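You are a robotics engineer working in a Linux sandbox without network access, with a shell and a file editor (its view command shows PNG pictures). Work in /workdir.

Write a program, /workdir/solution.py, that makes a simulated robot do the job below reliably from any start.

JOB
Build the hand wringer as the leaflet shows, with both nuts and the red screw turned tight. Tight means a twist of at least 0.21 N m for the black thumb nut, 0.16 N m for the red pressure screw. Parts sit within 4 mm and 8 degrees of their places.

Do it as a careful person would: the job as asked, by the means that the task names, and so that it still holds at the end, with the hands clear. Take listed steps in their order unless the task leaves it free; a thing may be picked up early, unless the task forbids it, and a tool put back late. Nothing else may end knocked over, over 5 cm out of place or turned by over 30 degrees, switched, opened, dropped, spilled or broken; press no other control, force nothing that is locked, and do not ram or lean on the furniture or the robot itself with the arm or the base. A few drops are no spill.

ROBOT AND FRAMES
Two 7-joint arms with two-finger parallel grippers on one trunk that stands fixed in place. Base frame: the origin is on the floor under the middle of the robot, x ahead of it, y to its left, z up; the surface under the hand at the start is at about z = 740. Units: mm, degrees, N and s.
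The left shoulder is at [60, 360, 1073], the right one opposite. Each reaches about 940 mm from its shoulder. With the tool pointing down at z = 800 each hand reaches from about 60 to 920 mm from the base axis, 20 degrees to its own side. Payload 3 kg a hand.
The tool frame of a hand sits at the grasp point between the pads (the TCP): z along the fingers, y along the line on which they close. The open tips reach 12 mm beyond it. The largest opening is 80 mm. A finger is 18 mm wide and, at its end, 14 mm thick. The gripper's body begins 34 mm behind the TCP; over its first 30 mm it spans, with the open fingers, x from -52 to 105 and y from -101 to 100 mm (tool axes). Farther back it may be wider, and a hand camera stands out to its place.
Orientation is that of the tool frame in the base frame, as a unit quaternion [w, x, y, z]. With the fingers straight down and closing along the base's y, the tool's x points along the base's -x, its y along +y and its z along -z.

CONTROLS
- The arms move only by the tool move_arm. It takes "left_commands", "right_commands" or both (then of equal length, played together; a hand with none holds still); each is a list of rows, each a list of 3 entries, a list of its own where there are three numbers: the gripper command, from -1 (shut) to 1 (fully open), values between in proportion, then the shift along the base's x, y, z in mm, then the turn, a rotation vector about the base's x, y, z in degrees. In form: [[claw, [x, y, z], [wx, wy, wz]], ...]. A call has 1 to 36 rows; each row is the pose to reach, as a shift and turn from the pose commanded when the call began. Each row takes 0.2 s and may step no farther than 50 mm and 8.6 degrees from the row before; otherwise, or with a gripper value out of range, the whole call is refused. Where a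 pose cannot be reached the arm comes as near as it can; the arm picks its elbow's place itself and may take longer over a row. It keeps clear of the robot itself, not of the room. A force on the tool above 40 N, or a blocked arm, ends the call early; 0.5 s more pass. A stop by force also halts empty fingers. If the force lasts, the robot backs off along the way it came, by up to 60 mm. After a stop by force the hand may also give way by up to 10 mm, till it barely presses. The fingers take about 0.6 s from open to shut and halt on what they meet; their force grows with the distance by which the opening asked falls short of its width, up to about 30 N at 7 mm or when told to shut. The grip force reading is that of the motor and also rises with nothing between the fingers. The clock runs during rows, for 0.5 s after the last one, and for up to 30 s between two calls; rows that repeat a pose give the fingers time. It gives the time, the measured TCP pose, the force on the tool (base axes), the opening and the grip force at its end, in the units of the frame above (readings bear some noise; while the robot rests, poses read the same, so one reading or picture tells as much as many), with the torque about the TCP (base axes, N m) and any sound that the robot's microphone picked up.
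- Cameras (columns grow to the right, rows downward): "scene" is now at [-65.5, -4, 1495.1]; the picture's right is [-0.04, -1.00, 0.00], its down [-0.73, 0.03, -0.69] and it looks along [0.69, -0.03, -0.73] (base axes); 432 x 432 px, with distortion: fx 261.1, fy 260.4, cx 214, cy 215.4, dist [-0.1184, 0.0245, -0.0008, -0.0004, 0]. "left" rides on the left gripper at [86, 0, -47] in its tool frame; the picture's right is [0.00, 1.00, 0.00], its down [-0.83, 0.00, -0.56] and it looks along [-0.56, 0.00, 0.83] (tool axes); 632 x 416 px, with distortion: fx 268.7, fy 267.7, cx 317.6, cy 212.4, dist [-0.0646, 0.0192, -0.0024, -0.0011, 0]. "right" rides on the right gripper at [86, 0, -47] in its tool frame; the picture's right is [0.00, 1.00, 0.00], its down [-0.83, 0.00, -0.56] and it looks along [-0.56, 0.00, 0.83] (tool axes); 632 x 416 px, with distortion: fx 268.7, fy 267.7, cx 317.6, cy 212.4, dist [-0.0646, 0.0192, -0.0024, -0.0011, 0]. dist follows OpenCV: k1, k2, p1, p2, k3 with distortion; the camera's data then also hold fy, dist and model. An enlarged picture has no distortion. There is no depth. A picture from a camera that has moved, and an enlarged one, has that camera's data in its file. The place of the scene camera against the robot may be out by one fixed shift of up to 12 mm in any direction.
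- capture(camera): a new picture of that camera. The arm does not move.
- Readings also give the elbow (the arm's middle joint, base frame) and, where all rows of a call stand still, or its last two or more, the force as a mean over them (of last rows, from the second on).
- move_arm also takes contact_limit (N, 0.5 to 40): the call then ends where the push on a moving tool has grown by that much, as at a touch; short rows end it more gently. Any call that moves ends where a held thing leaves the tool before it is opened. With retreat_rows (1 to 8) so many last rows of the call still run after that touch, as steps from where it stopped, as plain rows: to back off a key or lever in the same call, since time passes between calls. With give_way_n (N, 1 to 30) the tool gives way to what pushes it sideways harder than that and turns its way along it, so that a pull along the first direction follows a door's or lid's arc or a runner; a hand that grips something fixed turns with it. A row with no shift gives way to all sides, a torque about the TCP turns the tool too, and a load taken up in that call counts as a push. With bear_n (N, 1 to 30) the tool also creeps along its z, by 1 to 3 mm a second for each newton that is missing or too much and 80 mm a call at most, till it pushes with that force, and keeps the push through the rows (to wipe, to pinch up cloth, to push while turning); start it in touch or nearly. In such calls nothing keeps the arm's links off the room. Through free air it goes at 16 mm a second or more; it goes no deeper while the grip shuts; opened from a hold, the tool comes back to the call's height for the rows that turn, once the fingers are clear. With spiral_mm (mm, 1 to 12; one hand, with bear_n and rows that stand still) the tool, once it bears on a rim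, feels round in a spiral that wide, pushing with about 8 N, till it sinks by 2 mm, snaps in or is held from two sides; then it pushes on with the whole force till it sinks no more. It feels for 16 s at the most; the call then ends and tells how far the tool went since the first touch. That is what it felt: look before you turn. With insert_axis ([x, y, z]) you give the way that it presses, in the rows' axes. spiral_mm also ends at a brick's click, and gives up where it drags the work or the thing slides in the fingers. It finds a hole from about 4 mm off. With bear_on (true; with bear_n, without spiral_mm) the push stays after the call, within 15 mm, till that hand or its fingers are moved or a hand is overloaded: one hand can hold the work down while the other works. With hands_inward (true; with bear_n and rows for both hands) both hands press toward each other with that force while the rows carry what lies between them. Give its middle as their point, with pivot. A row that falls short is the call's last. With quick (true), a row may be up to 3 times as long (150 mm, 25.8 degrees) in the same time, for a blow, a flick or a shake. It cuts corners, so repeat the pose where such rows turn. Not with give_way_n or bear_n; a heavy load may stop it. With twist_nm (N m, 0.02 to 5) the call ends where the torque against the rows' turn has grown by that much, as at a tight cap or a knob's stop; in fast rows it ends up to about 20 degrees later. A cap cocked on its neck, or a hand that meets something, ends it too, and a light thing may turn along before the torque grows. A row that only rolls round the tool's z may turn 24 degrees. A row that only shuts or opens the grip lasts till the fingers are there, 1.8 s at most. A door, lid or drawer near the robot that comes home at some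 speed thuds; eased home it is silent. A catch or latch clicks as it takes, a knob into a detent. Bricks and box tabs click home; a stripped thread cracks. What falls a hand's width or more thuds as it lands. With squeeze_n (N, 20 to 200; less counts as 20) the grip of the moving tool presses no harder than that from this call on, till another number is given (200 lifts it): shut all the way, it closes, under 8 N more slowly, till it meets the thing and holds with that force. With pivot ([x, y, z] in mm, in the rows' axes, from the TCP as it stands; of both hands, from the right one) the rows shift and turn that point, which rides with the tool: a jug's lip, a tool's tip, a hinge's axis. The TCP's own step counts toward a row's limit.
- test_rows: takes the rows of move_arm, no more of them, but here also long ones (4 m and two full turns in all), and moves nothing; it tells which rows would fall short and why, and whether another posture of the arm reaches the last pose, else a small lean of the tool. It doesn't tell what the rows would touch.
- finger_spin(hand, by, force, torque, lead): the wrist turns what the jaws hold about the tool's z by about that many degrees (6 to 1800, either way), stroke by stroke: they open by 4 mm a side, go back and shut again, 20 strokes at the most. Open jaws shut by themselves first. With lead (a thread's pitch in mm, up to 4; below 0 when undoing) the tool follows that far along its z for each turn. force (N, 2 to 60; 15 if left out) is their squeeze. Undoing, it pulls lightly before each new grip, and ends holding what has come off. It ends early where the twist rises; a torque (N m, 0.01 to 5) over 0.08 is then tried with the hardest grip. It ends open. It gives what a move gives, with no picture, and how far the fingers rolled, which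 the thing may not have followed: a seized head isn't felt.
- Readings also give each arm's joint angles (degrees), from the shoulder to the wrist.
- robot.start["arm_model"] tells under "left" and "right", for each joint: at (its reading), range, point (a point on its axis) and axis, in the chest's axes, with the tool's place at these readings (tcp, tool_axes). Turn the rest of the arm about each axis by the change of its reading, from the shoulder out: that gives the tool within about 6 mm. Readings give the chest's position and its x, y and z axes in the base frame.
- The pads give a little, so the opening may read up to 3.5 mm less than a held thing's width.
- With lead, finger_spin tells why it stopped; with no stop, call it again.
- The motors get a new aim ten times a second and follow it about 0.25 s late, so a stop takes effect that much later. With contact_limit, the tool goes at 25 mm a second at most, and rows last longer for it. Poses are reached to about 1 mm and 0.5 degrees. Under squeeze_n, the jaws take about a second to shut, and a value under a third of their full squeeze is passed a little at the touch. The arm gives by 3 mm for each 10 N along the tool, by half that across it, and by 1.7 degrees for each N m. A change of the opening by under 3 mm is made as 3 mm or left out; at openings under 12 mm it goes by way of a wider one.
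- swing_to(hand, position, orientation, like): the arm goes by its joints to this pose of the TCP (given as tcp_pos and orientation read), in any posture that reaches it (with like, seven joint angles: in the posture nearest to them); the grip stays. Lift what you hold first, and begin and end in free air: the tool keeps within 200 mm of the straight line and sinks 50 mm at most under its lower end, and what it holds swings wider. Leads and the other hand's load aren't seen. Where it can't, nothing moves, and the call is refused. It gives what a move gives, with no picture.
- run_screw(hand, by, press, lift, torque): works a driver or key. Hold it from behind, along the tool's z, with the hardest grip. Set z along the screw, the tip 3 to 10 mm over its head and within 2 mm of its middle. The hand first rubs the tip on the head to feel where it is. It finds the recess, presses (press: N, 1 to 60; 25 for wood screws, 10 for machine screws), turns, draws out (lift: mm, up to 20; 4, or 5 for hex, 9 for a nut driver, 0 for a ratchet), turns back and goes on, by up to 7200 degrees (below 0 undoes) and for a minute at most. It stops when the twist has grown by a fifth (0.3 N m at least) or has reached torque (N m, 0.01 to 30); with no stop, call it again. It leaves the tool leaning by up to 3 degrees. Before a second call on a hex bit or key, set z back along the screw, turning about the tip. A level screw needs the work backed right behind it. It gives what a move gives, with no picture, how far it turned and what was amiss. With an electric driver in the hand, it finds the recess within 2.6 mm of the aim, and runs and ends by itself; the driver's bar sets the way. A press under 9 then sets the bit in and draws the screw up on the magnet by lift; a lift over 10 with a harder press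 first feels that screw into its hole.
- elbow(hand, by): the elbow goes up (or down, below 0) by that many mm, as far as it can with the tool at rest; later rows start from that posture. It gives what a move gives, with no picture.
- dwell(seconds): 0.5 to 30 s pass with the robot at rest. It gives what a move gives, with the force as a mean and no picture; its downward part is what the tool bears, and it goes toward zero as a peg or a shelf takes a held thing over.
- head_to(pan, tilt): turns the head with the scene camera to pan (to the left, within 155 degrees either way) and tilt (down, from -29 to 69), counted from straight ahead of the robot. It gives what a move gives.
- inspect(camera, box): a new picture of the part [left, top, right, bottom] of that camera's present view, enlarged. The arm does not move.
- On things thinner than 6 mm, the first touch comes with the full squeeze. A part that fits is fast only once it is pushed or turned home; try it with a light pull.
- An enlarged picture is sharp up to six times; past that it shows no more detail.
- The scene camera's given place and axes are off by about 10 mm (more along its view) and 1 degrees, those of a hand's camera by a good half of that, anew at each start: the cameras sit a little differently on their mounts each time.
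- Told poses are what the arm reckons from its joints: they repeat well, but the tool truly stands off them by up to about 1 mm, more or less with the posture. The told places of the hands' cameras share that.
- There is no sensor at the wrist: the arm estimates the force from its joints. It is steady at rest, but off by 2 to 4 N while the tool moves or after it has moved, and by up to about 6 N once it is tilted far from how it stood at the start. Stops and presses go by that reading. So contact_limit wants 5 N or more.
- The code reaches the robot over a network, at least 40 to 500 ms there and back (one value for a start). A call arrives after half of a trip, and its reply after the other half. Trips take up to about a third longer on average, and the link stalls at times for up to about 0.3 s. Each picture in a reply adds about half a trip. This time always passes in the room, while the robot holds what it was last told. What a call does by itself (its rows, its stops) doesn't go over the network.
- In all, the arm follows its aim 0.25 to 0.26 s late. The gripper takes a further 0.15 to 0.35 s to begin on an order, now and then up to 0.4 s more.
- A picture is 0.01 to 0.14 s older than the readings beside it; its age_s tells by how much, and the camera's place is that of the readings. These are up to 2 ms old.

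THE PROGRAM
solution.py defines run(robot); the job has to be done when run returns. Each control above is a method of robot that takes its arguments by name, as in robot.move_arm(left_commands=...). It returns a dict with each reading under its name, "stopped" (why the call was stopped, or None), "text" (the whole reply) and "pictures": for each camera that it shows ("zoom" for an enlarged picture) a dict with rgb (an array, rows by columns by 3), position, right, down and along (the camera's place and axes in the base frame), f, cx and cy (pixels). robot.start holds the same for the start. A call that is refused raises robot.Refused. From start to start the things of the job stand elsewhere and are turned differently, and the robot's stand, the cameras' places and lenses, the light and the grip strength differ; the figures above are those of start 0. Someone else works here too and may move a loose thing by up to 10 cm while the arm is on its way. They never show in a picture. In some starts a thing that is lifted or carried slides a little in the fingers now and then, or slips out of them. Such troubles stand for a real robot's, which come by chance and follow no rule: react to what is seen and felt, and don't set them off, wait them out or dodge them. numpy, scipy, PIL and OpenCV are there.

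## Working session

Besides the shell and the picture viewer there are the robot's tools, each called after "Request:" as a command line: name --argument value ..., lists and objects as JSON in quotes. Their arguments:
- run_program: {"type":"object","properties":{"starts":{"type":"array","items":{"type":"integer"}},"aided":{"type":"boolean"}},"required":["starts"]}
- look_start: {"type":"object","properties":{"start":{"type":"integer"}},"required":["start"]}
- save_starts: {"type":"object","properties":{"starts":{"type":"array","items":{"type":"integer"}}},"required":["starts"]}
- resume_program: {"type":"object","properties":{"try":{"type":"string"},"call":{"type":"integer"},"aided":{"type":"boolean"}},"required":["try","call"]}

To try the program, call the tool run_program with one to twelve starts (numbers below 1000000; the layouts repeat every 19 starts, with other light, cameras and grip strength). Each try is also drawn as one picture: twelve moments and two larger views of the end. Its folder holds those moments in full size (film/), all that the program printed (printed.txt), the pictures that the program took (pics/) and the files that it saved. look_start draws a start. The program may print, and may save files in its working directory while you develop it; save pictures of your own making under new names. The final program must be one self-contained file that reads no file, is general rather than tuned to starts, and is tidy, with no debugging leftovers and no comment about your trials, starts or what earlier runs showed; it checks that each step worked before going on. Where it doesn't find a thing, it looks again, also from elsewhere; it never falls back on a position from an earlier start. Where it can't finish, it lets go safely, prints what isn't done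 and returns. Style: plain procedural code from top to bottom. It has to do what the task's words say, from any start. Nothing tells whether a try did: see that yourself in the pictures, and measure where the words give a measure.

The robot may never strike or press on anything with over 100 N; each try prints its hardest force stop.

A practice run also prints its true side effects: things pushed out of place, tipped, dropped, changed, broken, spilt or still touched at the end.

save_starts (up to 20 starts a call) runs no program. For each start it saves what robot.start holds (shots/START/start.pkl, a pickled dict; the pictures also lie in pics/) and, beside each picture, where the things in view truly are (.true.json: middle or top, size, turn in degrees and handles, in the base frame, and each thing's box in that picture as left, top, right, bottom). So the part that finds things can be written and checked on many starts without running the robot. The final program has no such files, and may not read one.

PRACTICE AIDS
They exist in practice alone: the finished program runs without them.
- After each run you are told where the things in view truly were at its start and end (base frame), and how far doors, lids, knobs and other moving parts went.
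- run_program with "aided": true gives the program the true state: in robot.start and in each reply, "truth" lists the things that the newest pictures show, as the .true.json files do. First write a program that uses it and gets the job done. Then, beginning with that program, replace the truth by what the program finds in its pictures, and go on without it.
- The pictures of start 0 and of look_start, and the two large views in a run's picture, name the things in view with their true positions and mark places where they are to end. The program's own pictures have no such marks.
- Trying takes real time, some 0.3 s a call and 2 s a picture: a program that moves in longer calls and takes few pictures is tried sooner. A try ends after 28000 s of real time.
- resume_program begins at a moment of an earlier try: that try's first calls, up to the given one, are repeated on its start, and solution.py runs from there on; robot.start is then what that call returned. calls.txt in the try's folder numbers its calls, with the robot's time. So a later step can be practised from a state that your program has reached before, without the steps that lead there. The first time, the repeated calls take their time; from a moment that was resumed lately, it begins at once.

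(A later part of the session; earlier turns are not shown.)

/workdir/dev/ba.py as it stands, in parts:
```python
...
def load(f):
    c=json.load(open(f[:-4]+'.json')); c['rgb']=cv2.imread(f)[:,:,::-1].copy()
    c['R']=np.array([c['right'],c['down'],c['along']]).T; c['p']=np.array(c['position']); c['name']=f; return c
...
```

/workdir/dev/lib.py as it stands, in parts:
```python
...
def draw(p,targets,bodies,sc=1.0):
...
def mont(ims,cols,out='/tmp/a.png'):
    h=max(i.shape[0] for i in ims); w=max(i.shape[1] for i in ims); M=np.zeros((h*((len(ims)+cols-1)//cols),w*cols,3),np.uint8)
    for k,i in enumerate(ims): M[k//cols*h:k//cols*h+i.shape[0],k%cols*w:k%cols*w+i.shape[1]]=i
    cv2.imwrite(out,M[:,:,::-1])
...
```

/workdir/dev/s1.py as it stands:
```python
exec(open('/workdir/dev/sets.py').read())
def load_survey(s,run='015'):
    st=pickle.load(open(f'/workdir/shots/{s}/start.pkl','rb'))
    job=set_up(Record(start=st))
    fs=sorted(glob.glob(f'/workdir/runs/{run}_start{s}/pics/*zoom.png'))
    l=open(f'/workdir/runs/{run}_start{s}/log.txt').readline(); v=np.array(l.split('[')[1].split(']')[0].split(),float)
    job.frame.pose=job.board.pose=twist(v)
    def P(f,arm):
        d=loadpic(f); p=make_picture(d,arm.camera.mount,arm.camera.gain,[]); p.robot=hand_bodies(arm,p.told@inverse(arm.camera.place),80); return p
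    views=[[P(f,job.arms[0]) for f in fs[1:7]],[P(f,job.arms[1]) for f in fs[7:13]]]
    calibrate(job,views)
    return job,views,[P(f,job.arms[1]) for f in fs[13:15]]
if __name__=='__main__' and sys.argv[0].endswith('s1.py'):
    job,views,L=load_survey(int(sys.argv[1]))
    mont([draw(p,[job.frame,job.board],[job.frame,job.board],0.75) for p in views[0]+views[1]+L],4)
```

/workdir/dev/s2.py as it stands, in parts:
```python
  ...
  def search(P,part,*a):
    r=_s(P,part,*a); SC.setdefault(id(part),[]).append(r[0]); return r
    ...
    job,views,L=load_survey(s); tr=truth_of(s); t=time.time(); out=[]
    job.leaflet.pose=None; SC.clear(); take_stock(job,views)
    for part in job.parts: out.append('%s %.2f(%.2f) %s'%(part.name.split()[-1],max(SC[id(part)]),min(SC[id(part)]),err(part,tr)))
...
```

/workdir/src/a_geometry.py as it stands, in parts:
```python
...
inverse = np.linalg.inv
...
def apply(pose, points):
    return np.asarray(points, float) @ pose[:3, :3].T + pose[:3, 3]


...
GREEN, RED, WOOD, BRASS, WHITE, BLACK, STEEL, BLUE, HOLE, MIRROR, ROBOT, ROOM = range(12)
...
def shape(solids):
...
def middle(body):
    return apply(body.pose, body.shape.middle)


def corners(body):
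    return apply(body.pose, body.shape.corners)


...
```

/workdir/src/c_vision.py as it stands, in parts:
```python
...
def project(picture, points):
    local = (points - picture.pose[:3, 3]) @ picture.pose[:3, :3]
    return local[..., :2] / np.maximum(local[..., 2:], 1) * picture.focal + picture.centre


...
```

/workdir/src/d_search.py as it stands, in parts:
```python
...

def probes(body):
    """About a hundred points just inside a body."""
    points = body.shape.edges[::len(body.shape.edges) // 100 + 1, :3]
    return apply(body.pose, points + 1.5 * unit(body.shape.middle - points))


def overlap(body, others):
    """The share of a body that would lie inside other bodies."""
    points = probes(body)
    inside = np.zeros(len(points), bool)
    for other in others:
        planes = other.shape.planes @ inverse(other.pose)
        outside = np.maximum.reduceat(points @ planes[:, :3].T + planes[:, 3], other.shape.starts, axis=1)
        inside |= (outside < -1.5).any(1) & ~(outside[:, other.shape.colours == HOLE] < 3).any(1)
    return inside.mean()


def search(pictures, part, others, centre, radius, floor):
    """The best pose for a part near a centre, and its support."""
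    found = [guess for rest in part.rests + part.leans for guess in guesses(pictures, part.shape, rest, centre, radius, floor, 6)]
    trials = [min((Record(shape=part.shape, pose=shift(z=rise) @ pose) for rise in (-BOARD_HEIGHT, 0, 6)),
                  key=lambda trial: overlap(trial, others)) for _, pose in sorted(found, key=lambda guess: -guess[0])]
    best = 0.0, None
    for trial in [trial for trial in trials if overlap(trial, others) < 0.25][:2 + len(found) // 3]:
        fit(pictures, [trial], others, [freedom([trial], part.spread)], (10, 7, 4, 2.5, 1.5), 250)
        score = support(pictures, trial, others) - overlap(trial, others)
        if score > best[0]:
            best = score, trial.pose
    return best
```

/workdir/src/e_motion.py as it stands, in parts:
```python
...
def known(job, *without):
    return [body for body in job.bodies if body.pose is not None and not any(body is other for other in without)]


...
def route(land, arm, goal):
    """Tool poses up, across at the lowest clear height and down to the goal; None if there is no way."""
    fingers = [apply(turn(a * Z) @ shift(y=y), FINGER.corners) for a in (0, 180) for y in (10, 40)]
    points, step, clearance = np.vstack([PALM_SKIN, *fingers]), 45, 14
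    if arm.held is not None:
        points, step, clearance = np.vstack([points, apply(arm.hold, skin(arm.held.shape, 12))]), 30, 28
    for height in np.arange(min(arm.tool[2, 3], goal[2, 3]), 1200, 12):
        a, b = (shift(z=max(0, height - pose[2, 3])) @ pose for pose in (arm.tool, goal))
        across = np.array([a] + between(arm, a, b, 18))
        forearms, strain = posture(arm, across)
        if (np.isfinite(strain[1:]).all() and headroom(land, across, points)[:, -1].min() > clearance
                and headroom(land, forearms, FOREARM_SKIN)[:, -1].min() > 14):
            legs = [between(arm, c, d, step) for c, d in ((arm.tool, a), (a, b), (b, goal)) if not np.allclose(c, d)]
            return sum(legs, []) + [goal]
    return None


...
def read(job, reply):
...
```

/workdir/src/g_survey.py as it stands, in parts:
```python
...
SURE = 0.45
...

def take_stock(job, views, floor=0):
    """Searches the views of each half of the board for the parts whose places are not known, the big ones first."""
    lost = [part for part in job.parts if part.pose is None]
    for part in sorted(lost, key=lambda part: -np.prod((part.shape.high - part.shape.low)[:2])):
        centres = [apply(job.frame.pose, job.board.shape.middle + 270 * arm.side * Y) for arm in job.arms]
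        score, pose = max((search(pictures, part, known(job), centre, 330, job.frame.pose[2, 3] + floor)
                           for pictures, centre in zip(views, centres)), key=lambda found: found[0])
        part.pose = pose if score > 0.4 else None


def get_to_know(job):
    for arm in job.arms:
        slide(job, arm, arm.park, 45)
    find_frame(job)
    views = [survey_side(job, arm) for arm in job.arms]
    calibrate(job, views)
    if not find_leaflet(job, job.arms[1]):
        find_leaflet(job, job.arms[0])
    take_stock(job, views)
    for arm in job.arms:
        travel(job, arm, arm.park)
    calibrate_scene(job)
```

```bash
cd /workdir; python3 - <<'EOF'
s=open('src/d_search.py').read()
a=s.index('def probes'); b=s.index('def search')
s=s[:a]+'''def probes(body):
    """About a hundred points inside a body, half of them just under its edges."""
    form = body.shape
    chosen = np.arange(0, len(form.edges), len(form.edges) // 100 + 1)
    centres = np.array([piece.corners.mean(0) for piece in form.solids])[form.edge_solid[chosen]]
    return apply(body.pose, centres + (form.edges[chosen, :3] - centres) * np.resize([0.87, 0.4], (len(chosen), 1)))


def overlap(body, others):
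    """The share of a body that would lie inside other bodies."""
    points = probes(body)
    inside = np.zeros(len(points), bool)
    for other in others:
        planes = other.shape.planes @ inverse(other.pose)
        outside = np.maximum.reduceat(points @ planes[:, :3].T + planes[:, 3], other.shape.starts, axis=1)
        inside |= (outside < 0).any(1) & ~(outside[:, other.shape.colours == HOLE] < 2).any(1)
    return inside.mean()


'''+s[b:]
open('src/d_search.py','w').write(s)
EOF
cat > /tmp/b.py <<'EOF'
exec(open('/workdir/dev/s2.py').read())
ims=[]
for s in (0,5):
    job,views,L=load_survey(s); P=views[1][:3]
    for b,p in zip(job.bodies,pickle.load(open(f'/tmp/poses{s}.pkl','rb'))): b.pose=p
    for p in P+L[1:]:
        im=draw(p,job.parts[-2:],known(job),4); c=(project(p,middle(job.parts[-1]))*4).astype(int); ims.append(im[max(0,c[1]-180):c[1]+180,max(0,c[0]-200):c[0]+200])
mont(ims,4)
EOF
python3 /tmp/b.py
```

```text
(no output)
```

View /tmp/a.png

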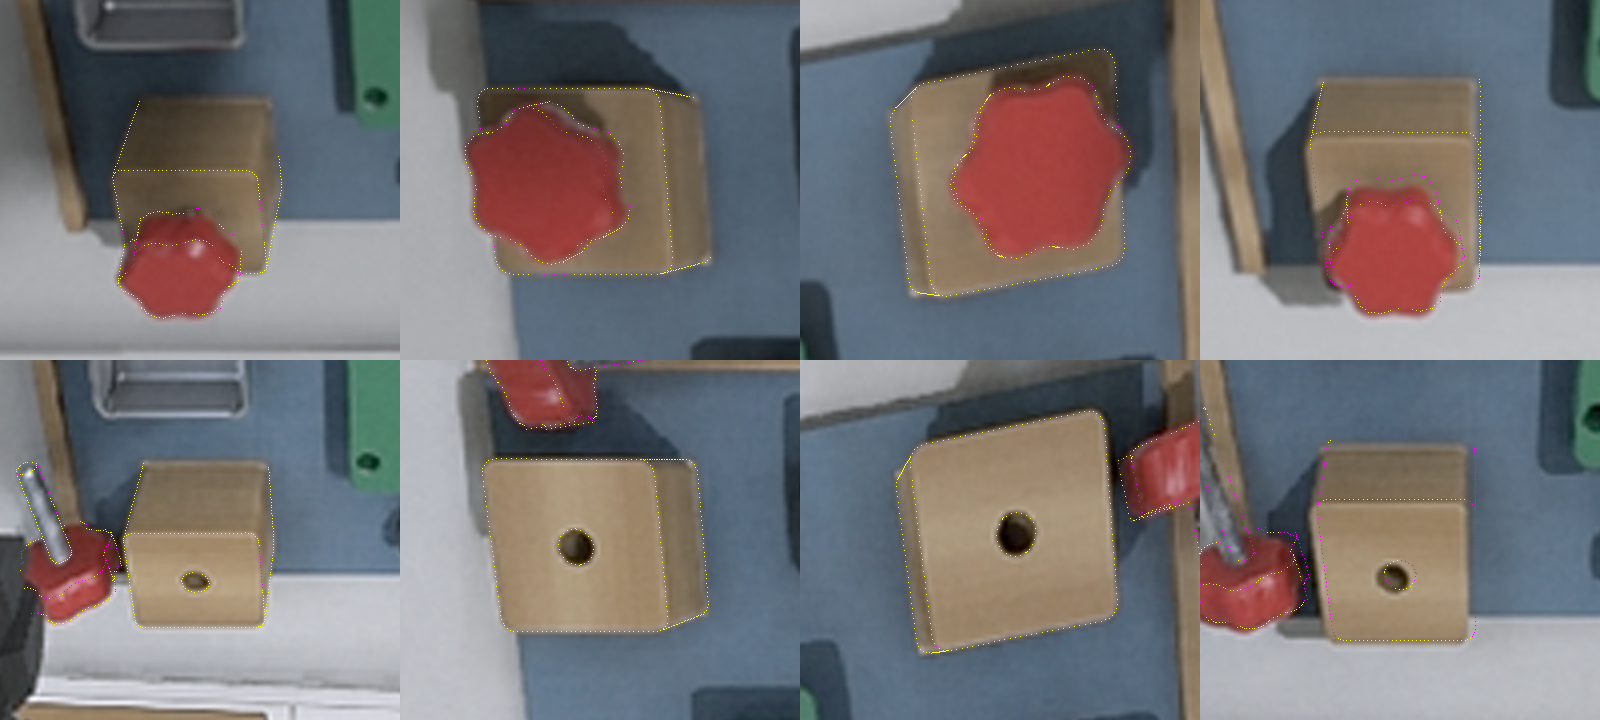

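```bash
cd /workdir; sed -i 's/return sum(legs, \[\]) + \[goal\]/return sum(legs, []) + [goal, goal]/' src/e_motion.py
python3 - <<'EOF'
s=open('/workdir/src/g_survey.py').read()
a=s.index('def take_stock'); b=s.index('def get_to_know')
s=s[:a]+'''def take_stock(job, views, floor=0):
    """Searches the views of each half of the board for the parts whose places are not known, the big ones first."""
    centres = [apply(job.frame.pose, job.board.shape.middle + 270 * arm.side * Y) for arm in job.arms]
    for part in 2 * sorted(job.parts, key=lambda part: -np.prod((part.shape.high - part.shape.low)[:2])):
        if part.pose is None:
            score, pose = max((search(pictures, part, known(job), centre, 330, job.frame.pose[2, 3] + floor)
                               for pictures, centre in zip(views, centres)), key=lambda found: found[0])
            part.pose = pose if score > SURE else None


'''+s[b:]
s=s.replace("    take_stock(job, views)\n","    take_stock(job, [pictures[:3] for pictures in views])\n")
open('/workdir/src/g_survey.py','w').write(s)
s=open('/workdir/dev/s2.py').read().replace("take_stock(job,views)","take_stock(job,[P[:3] for P in views])"); open('/workdir/dev/s2.py','w').write(s)
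EOF
export OMP_NUM_THREADS=1 OPENBLAS_NUM_THREADS=1; (python3 dev/s2.py 0 1 3 5 6 8 > /tmp/o1 &  python3 dev/s2.py 9 10 14 15 16 18 >/tmp/o2; wait); cat /tmp/o1 /tmp/o2 | sed 's/gutter/g/;s/roller/r/g;s/board/a/g;s/(0) | / |/g'
```

```text
0 g 0.75(0.11) 3/t2 |r 0.83(0.71) 87/t89(78) | a 0.95(0.20) 1/t0 |a 0.95(0.20) 1/t0 |r 0.70(0.30) 1/t0(2) | block 0.64(0.30) 2/t1 |block 0.61(0.30) 4/t3 |spring 0.87(0.48) 3/t2 |spring 0.80(0.48) 3/t2 |beam 0.56(0.13) 3/t0 |bar 0.78(0.22) 2/t0 |nut 0.73(0.16) 2/t1 |nut 0.68(0.16) 3/t1 |screw 0.80(0.27) 3/t7 |holder 0.47(0.11) 3/t1(0) 78
1 g 0.94(0.17) 2/t1 |r 0.80(0.77) 4/t79(78) | a 0.97(0.34) 1/t0 |a 0.97(0.34) 1/t0 |r 0.85(0.22) 2/t0(2) | block 0.77(0.32) 4/t21(24) | block 0.72(0.32) 2/t4 |spring 0.94(0.31) 3/t1 |spring 0.93(0.31) 2/t1 |beam 0.61(0.11) 2/t0 |bar 0.79(0.18) 2/t0 |nut 0.81(0.16) 2/t2 |nut 0.76(0.16) 2/t1 |screw 0.75(0.29) 3/t5 |holder 0.48(0.00) ? 71
3 g 0.94(0.14) 3/t0 |r 0.82(0.77) 5/t79(78) | a 0.99(0.08) 1/t0 |a 0.97(0.08) 1/t0 |r 0.90(0.27) 1/t0(2) | block 0.70(0.24) 1/t4 |block 0.67(0.24) 0/t5 |spring 0.93(0.12) 1/t1 |spring 0.93(0.12) 1/t1 |beam 0.58(0.05) 3/t0 |bar 0.80(0.07) 3/t0 |nut 0.78(0.13) 2/t2 |nut 0.67(0.13) 3/t1 |screw 0.70(0.30) 3/t7 |holder 0.49(0.08) 3/t0(0) 73
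5 g 0.96(0.19) 2/t0 |r 0.86(0.76) 87/t79(78) | a 0.97(0.11) 2/t0 |a 0.96(0.11) 2/t0 |r 0.80(0.18) 1/t0(2) | block 0.65(0.24) 1/t2 |block 0.60(0.24) 1/t5 |spring 0.85(0.40) 2/t1 |spring 0.77(0.40) 1/t2 |beam 0.57(0.09) 2/t0 |bar 0.81(0.19) 2/t0 |nut 0.84(0.17) 2/t1 |nut 0.73(0.17) 2/t1 |screw 0.76(0.29) 5/t91(90) | holder 0.99(0.06) 2/t0(0) 85
6 g 0.93(0.16) 3/t1 |r 0.83(0.80) 6/t79(78) | a 0.97(0.08) 2/t0 |a 0.95(0.08) 2/t0 |r 0.87(0.24) 1/t0(2) | block 0.70(0.26) 0/t2 |block 0.60(0.26) 1/t3 |spring 0.95(0.12) 1/t2 |spring 0.87(0.12) 1/t2 |beam 0.66(0.11) 3/t0 |bar 0.81(0.05) 3/t0 |nut 0.84(0.14) 3/t1 |nut 0.79(0.14) 3/t2 |screw 0.82(0.22) 8/t87(90) | holder 0.97(0.00) ? 95
8 g 0.93(0.23) 2/t1 |r 0.87(0.77) 87/t78(78) | a 0.98(0.17) 1/t0 |a 0.95(0.17) 1/t0 |r 0.86(0.36) 2/t0(2) | block 0.72(0.33) 2/t3 |block 0.62(0.33) 3/t10 |spring 0.96(0.42) 2/t2 |spring 0.95(0.42) 3/t2 |beam 0.64(0.04) 2/t0 |bar 0.81(0.09) 2/t0 |nut 0.83(0.27) 2/t0 |nut 0.78(0.27) 2/t2 |screw 0.86(0.23) 2/t88(90) | holder 0.99(0.08) 2/t0(0) 72
9 g 0.96(0.11) 2/t0 |r 0.82(0.78) 5/t79(78) | a 0.96(0.10) 2/t0 |a 0.95(0.10) 2/t0 |r 0.90(0.17) 2/t0(2) | block 0.73(0.26) 2/t2 |block 0.65(0.26) 1/t6 |spring 0.95(0.21) 2/t87(90) | spring 0.90(0.21) 2/t2 |beam 0.65(0.11) 2/t0 |bar 0.79(0.16) 2/t0 |nut 0.80(0.20) 2/t0 |nut 0.68(0.20) 2/t2 |screw 0.74(0.27) 2/t6 |holder 0.45(0.00) 2/t0(0) 77
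10 g 0.97(0.21) 2/t0 |r 0.82(0.77) 6/t79(78) | a 0.98(0.06) 3/t0 |a 0.97(0.06) 3/t0 |r 0.84(0.25) 2/t0(2) | block 0.73(0.27) 2/t3 |block 0.62(0.27) 2/t8 |spring 0.88(0.17) 2/t1 |spring 0.83(0.17) 2/t2 |beam 0.73(0.07) 2/t0 |bar 0.80(0.11) 2/t0 |nut 0.87(0.07) 2/t1 |nut 0.82(0.07) 2/t2 |screw 0.84(0.31) 2/t6 |holder 0.57(0.07) 2/t0(0) 71
14 g 0.99(0.29) 2/t0 |r 0.83(0.78) 5/t79(78) | a 0.98(0.17) 1/t0 |a 0.97(0.17) 1/t0 |r 0.86(0.25) 1/t0(2) | block 0.84(0.28) 4/t24(27) | block 0.69(0.28) 2/t3 |spring 0.96(0.11) 1/t1 |spring 0.94(0.11) 2/t2 |beam 0.75(0.10) 2/t0 |bar 0.81(0.07) 2/t0 |nut 0.75(0.11) 2/t1 |nut 0.70(0.11) 2/t2 |screw 0.86(0.24) 9/t70(71) | holder 0.87(0.14) 2/t1(0) 73
15 g 0.95(0.32) 2/t0 |r 0.81(0.73) 87/t77(78) | a 0.97(0.08) 1/t0 |a 0.95(0.08) 2/t0 |r 0.83(0.17) 1/t0(2) | block 0.67(0.25) 2/t0 |block 0.67(0.25) 1/t3 |spring 0.88(0.43) 2/t2 |spring 0.84(0.43) 3/t2 |beam 0.59(0.07) 2/t0 |bar 0.81(0.23) 2/t0 |nut 0.84(0.18) 2/t2 |nut 0.71(0.18) 2/t1 |screw 0.71(0.28) 4/t89(90) | holder 0.99(0.00) ? 85
16 g 0.92(0.17) 2/t0 |r 0.83(0.75) 4/t79(78) | a 0.96(0.40) 1/t0 |a 0.96(0.40) 2/t0 |r 0.86(0.22) 1/t0(2) | block 0.58(0.27) 1/t7 |block 0.56(0.27) 1/t5 |spring 0.94(0.41) 3/t2 |spring 0.81(0.41) 2/t3 |beam 0.70(0.11) 3/t0 |bar 0.79(0.18) 3/t0 |nut 0.89(0.23) 2/t1 |nut 0.76(0.23) 3/t2 |screw 0.79(0.26) 5/t86(90) | holder 0.82(0.00) 3/t1(0) 96
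18 g 0.96(0.23) 3/t0 |r 0.79(0.79) 4/t78(78) | a 0.99(0.17) 1/t0 |a 0.96(0.17) 1/t0 |r 0.88(0.13) 1/t0(2) | block 0.75(0.21) 2/t3 |block 0.70(0.21) 2/t8 |spring 0.91(0.22) 2/t0 |spring 0.83(0.22) 3/t2 |beam 0.57(0.08) 3/t0 |bar 0.80(0.15) 3/t0 |nut 0.86(0.23) 2/t1 |nut 0.77(0.23) 3/t1 |screw 0.67(0.23) 6/t92(90) | holder 0.98(0.11) 3/t0(0) 73
```

```bash
cd /workdir; ls src; sed -n '/^def track/,$p' src/g_survey.py
```

```text
a_geometry.py
b_models.py
c_vision.py
d_search.py
e_motion.py
f_parts.py
g_survey.py
def track(job, pictures, part, spread=None):
    """Refines the pose of a part; tells whether the pictures confirm it there."""
    trial, others = Record(shape=part.shape, pose=part.pose), known(job, part)
    fit(pictures, [trial], others, [freedom([trial], part.spread if spread is None else spread)], (6, 4, 2.5, 1.5, 1))
    if support(pictures, trial, others) < SURE:
        return False
    part.pose = trial.pose
    return True


def take_stock(job, views, floor=0):
    """Searches the views of each half of the board for the parts whose places are not known, the big ones first."""
    centres = [apply(job.frame.pose, job.board.shape.middle + 270 * arm.side * Y) for arm in job.arms]
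    for part in 2 * sorted(job.parts, key=lambda part: -np.prod((part.shape.high - part.shape.low)[:2])):
        if part.pose is None:
            score, pose = max((search(pictures, part, known(job), centre, 330, job.frame.pose[2, 3] + floor)
                               for pictures, centre in zip(views, centres)), key=lambda found: found[0])
            part.pose = pose if score > SURE else None


def get_to_know(job):
    for arm in job.arms:
        slide(job, arm, arm.park, 45)
    find_frame(job)
    views = [survey_side(job, arm) for arm in job.arms]
    calibrate(job, views)
    if not find_leaflet(job, job.arms[1]):
        find_leaflet(job, job.arms[0])
    take_stock(job, [pictures[:3] for pictures in views])
    for arm in job.arms:
        travel(job, arm, arm.park)
    calibrate_scene(job)
```

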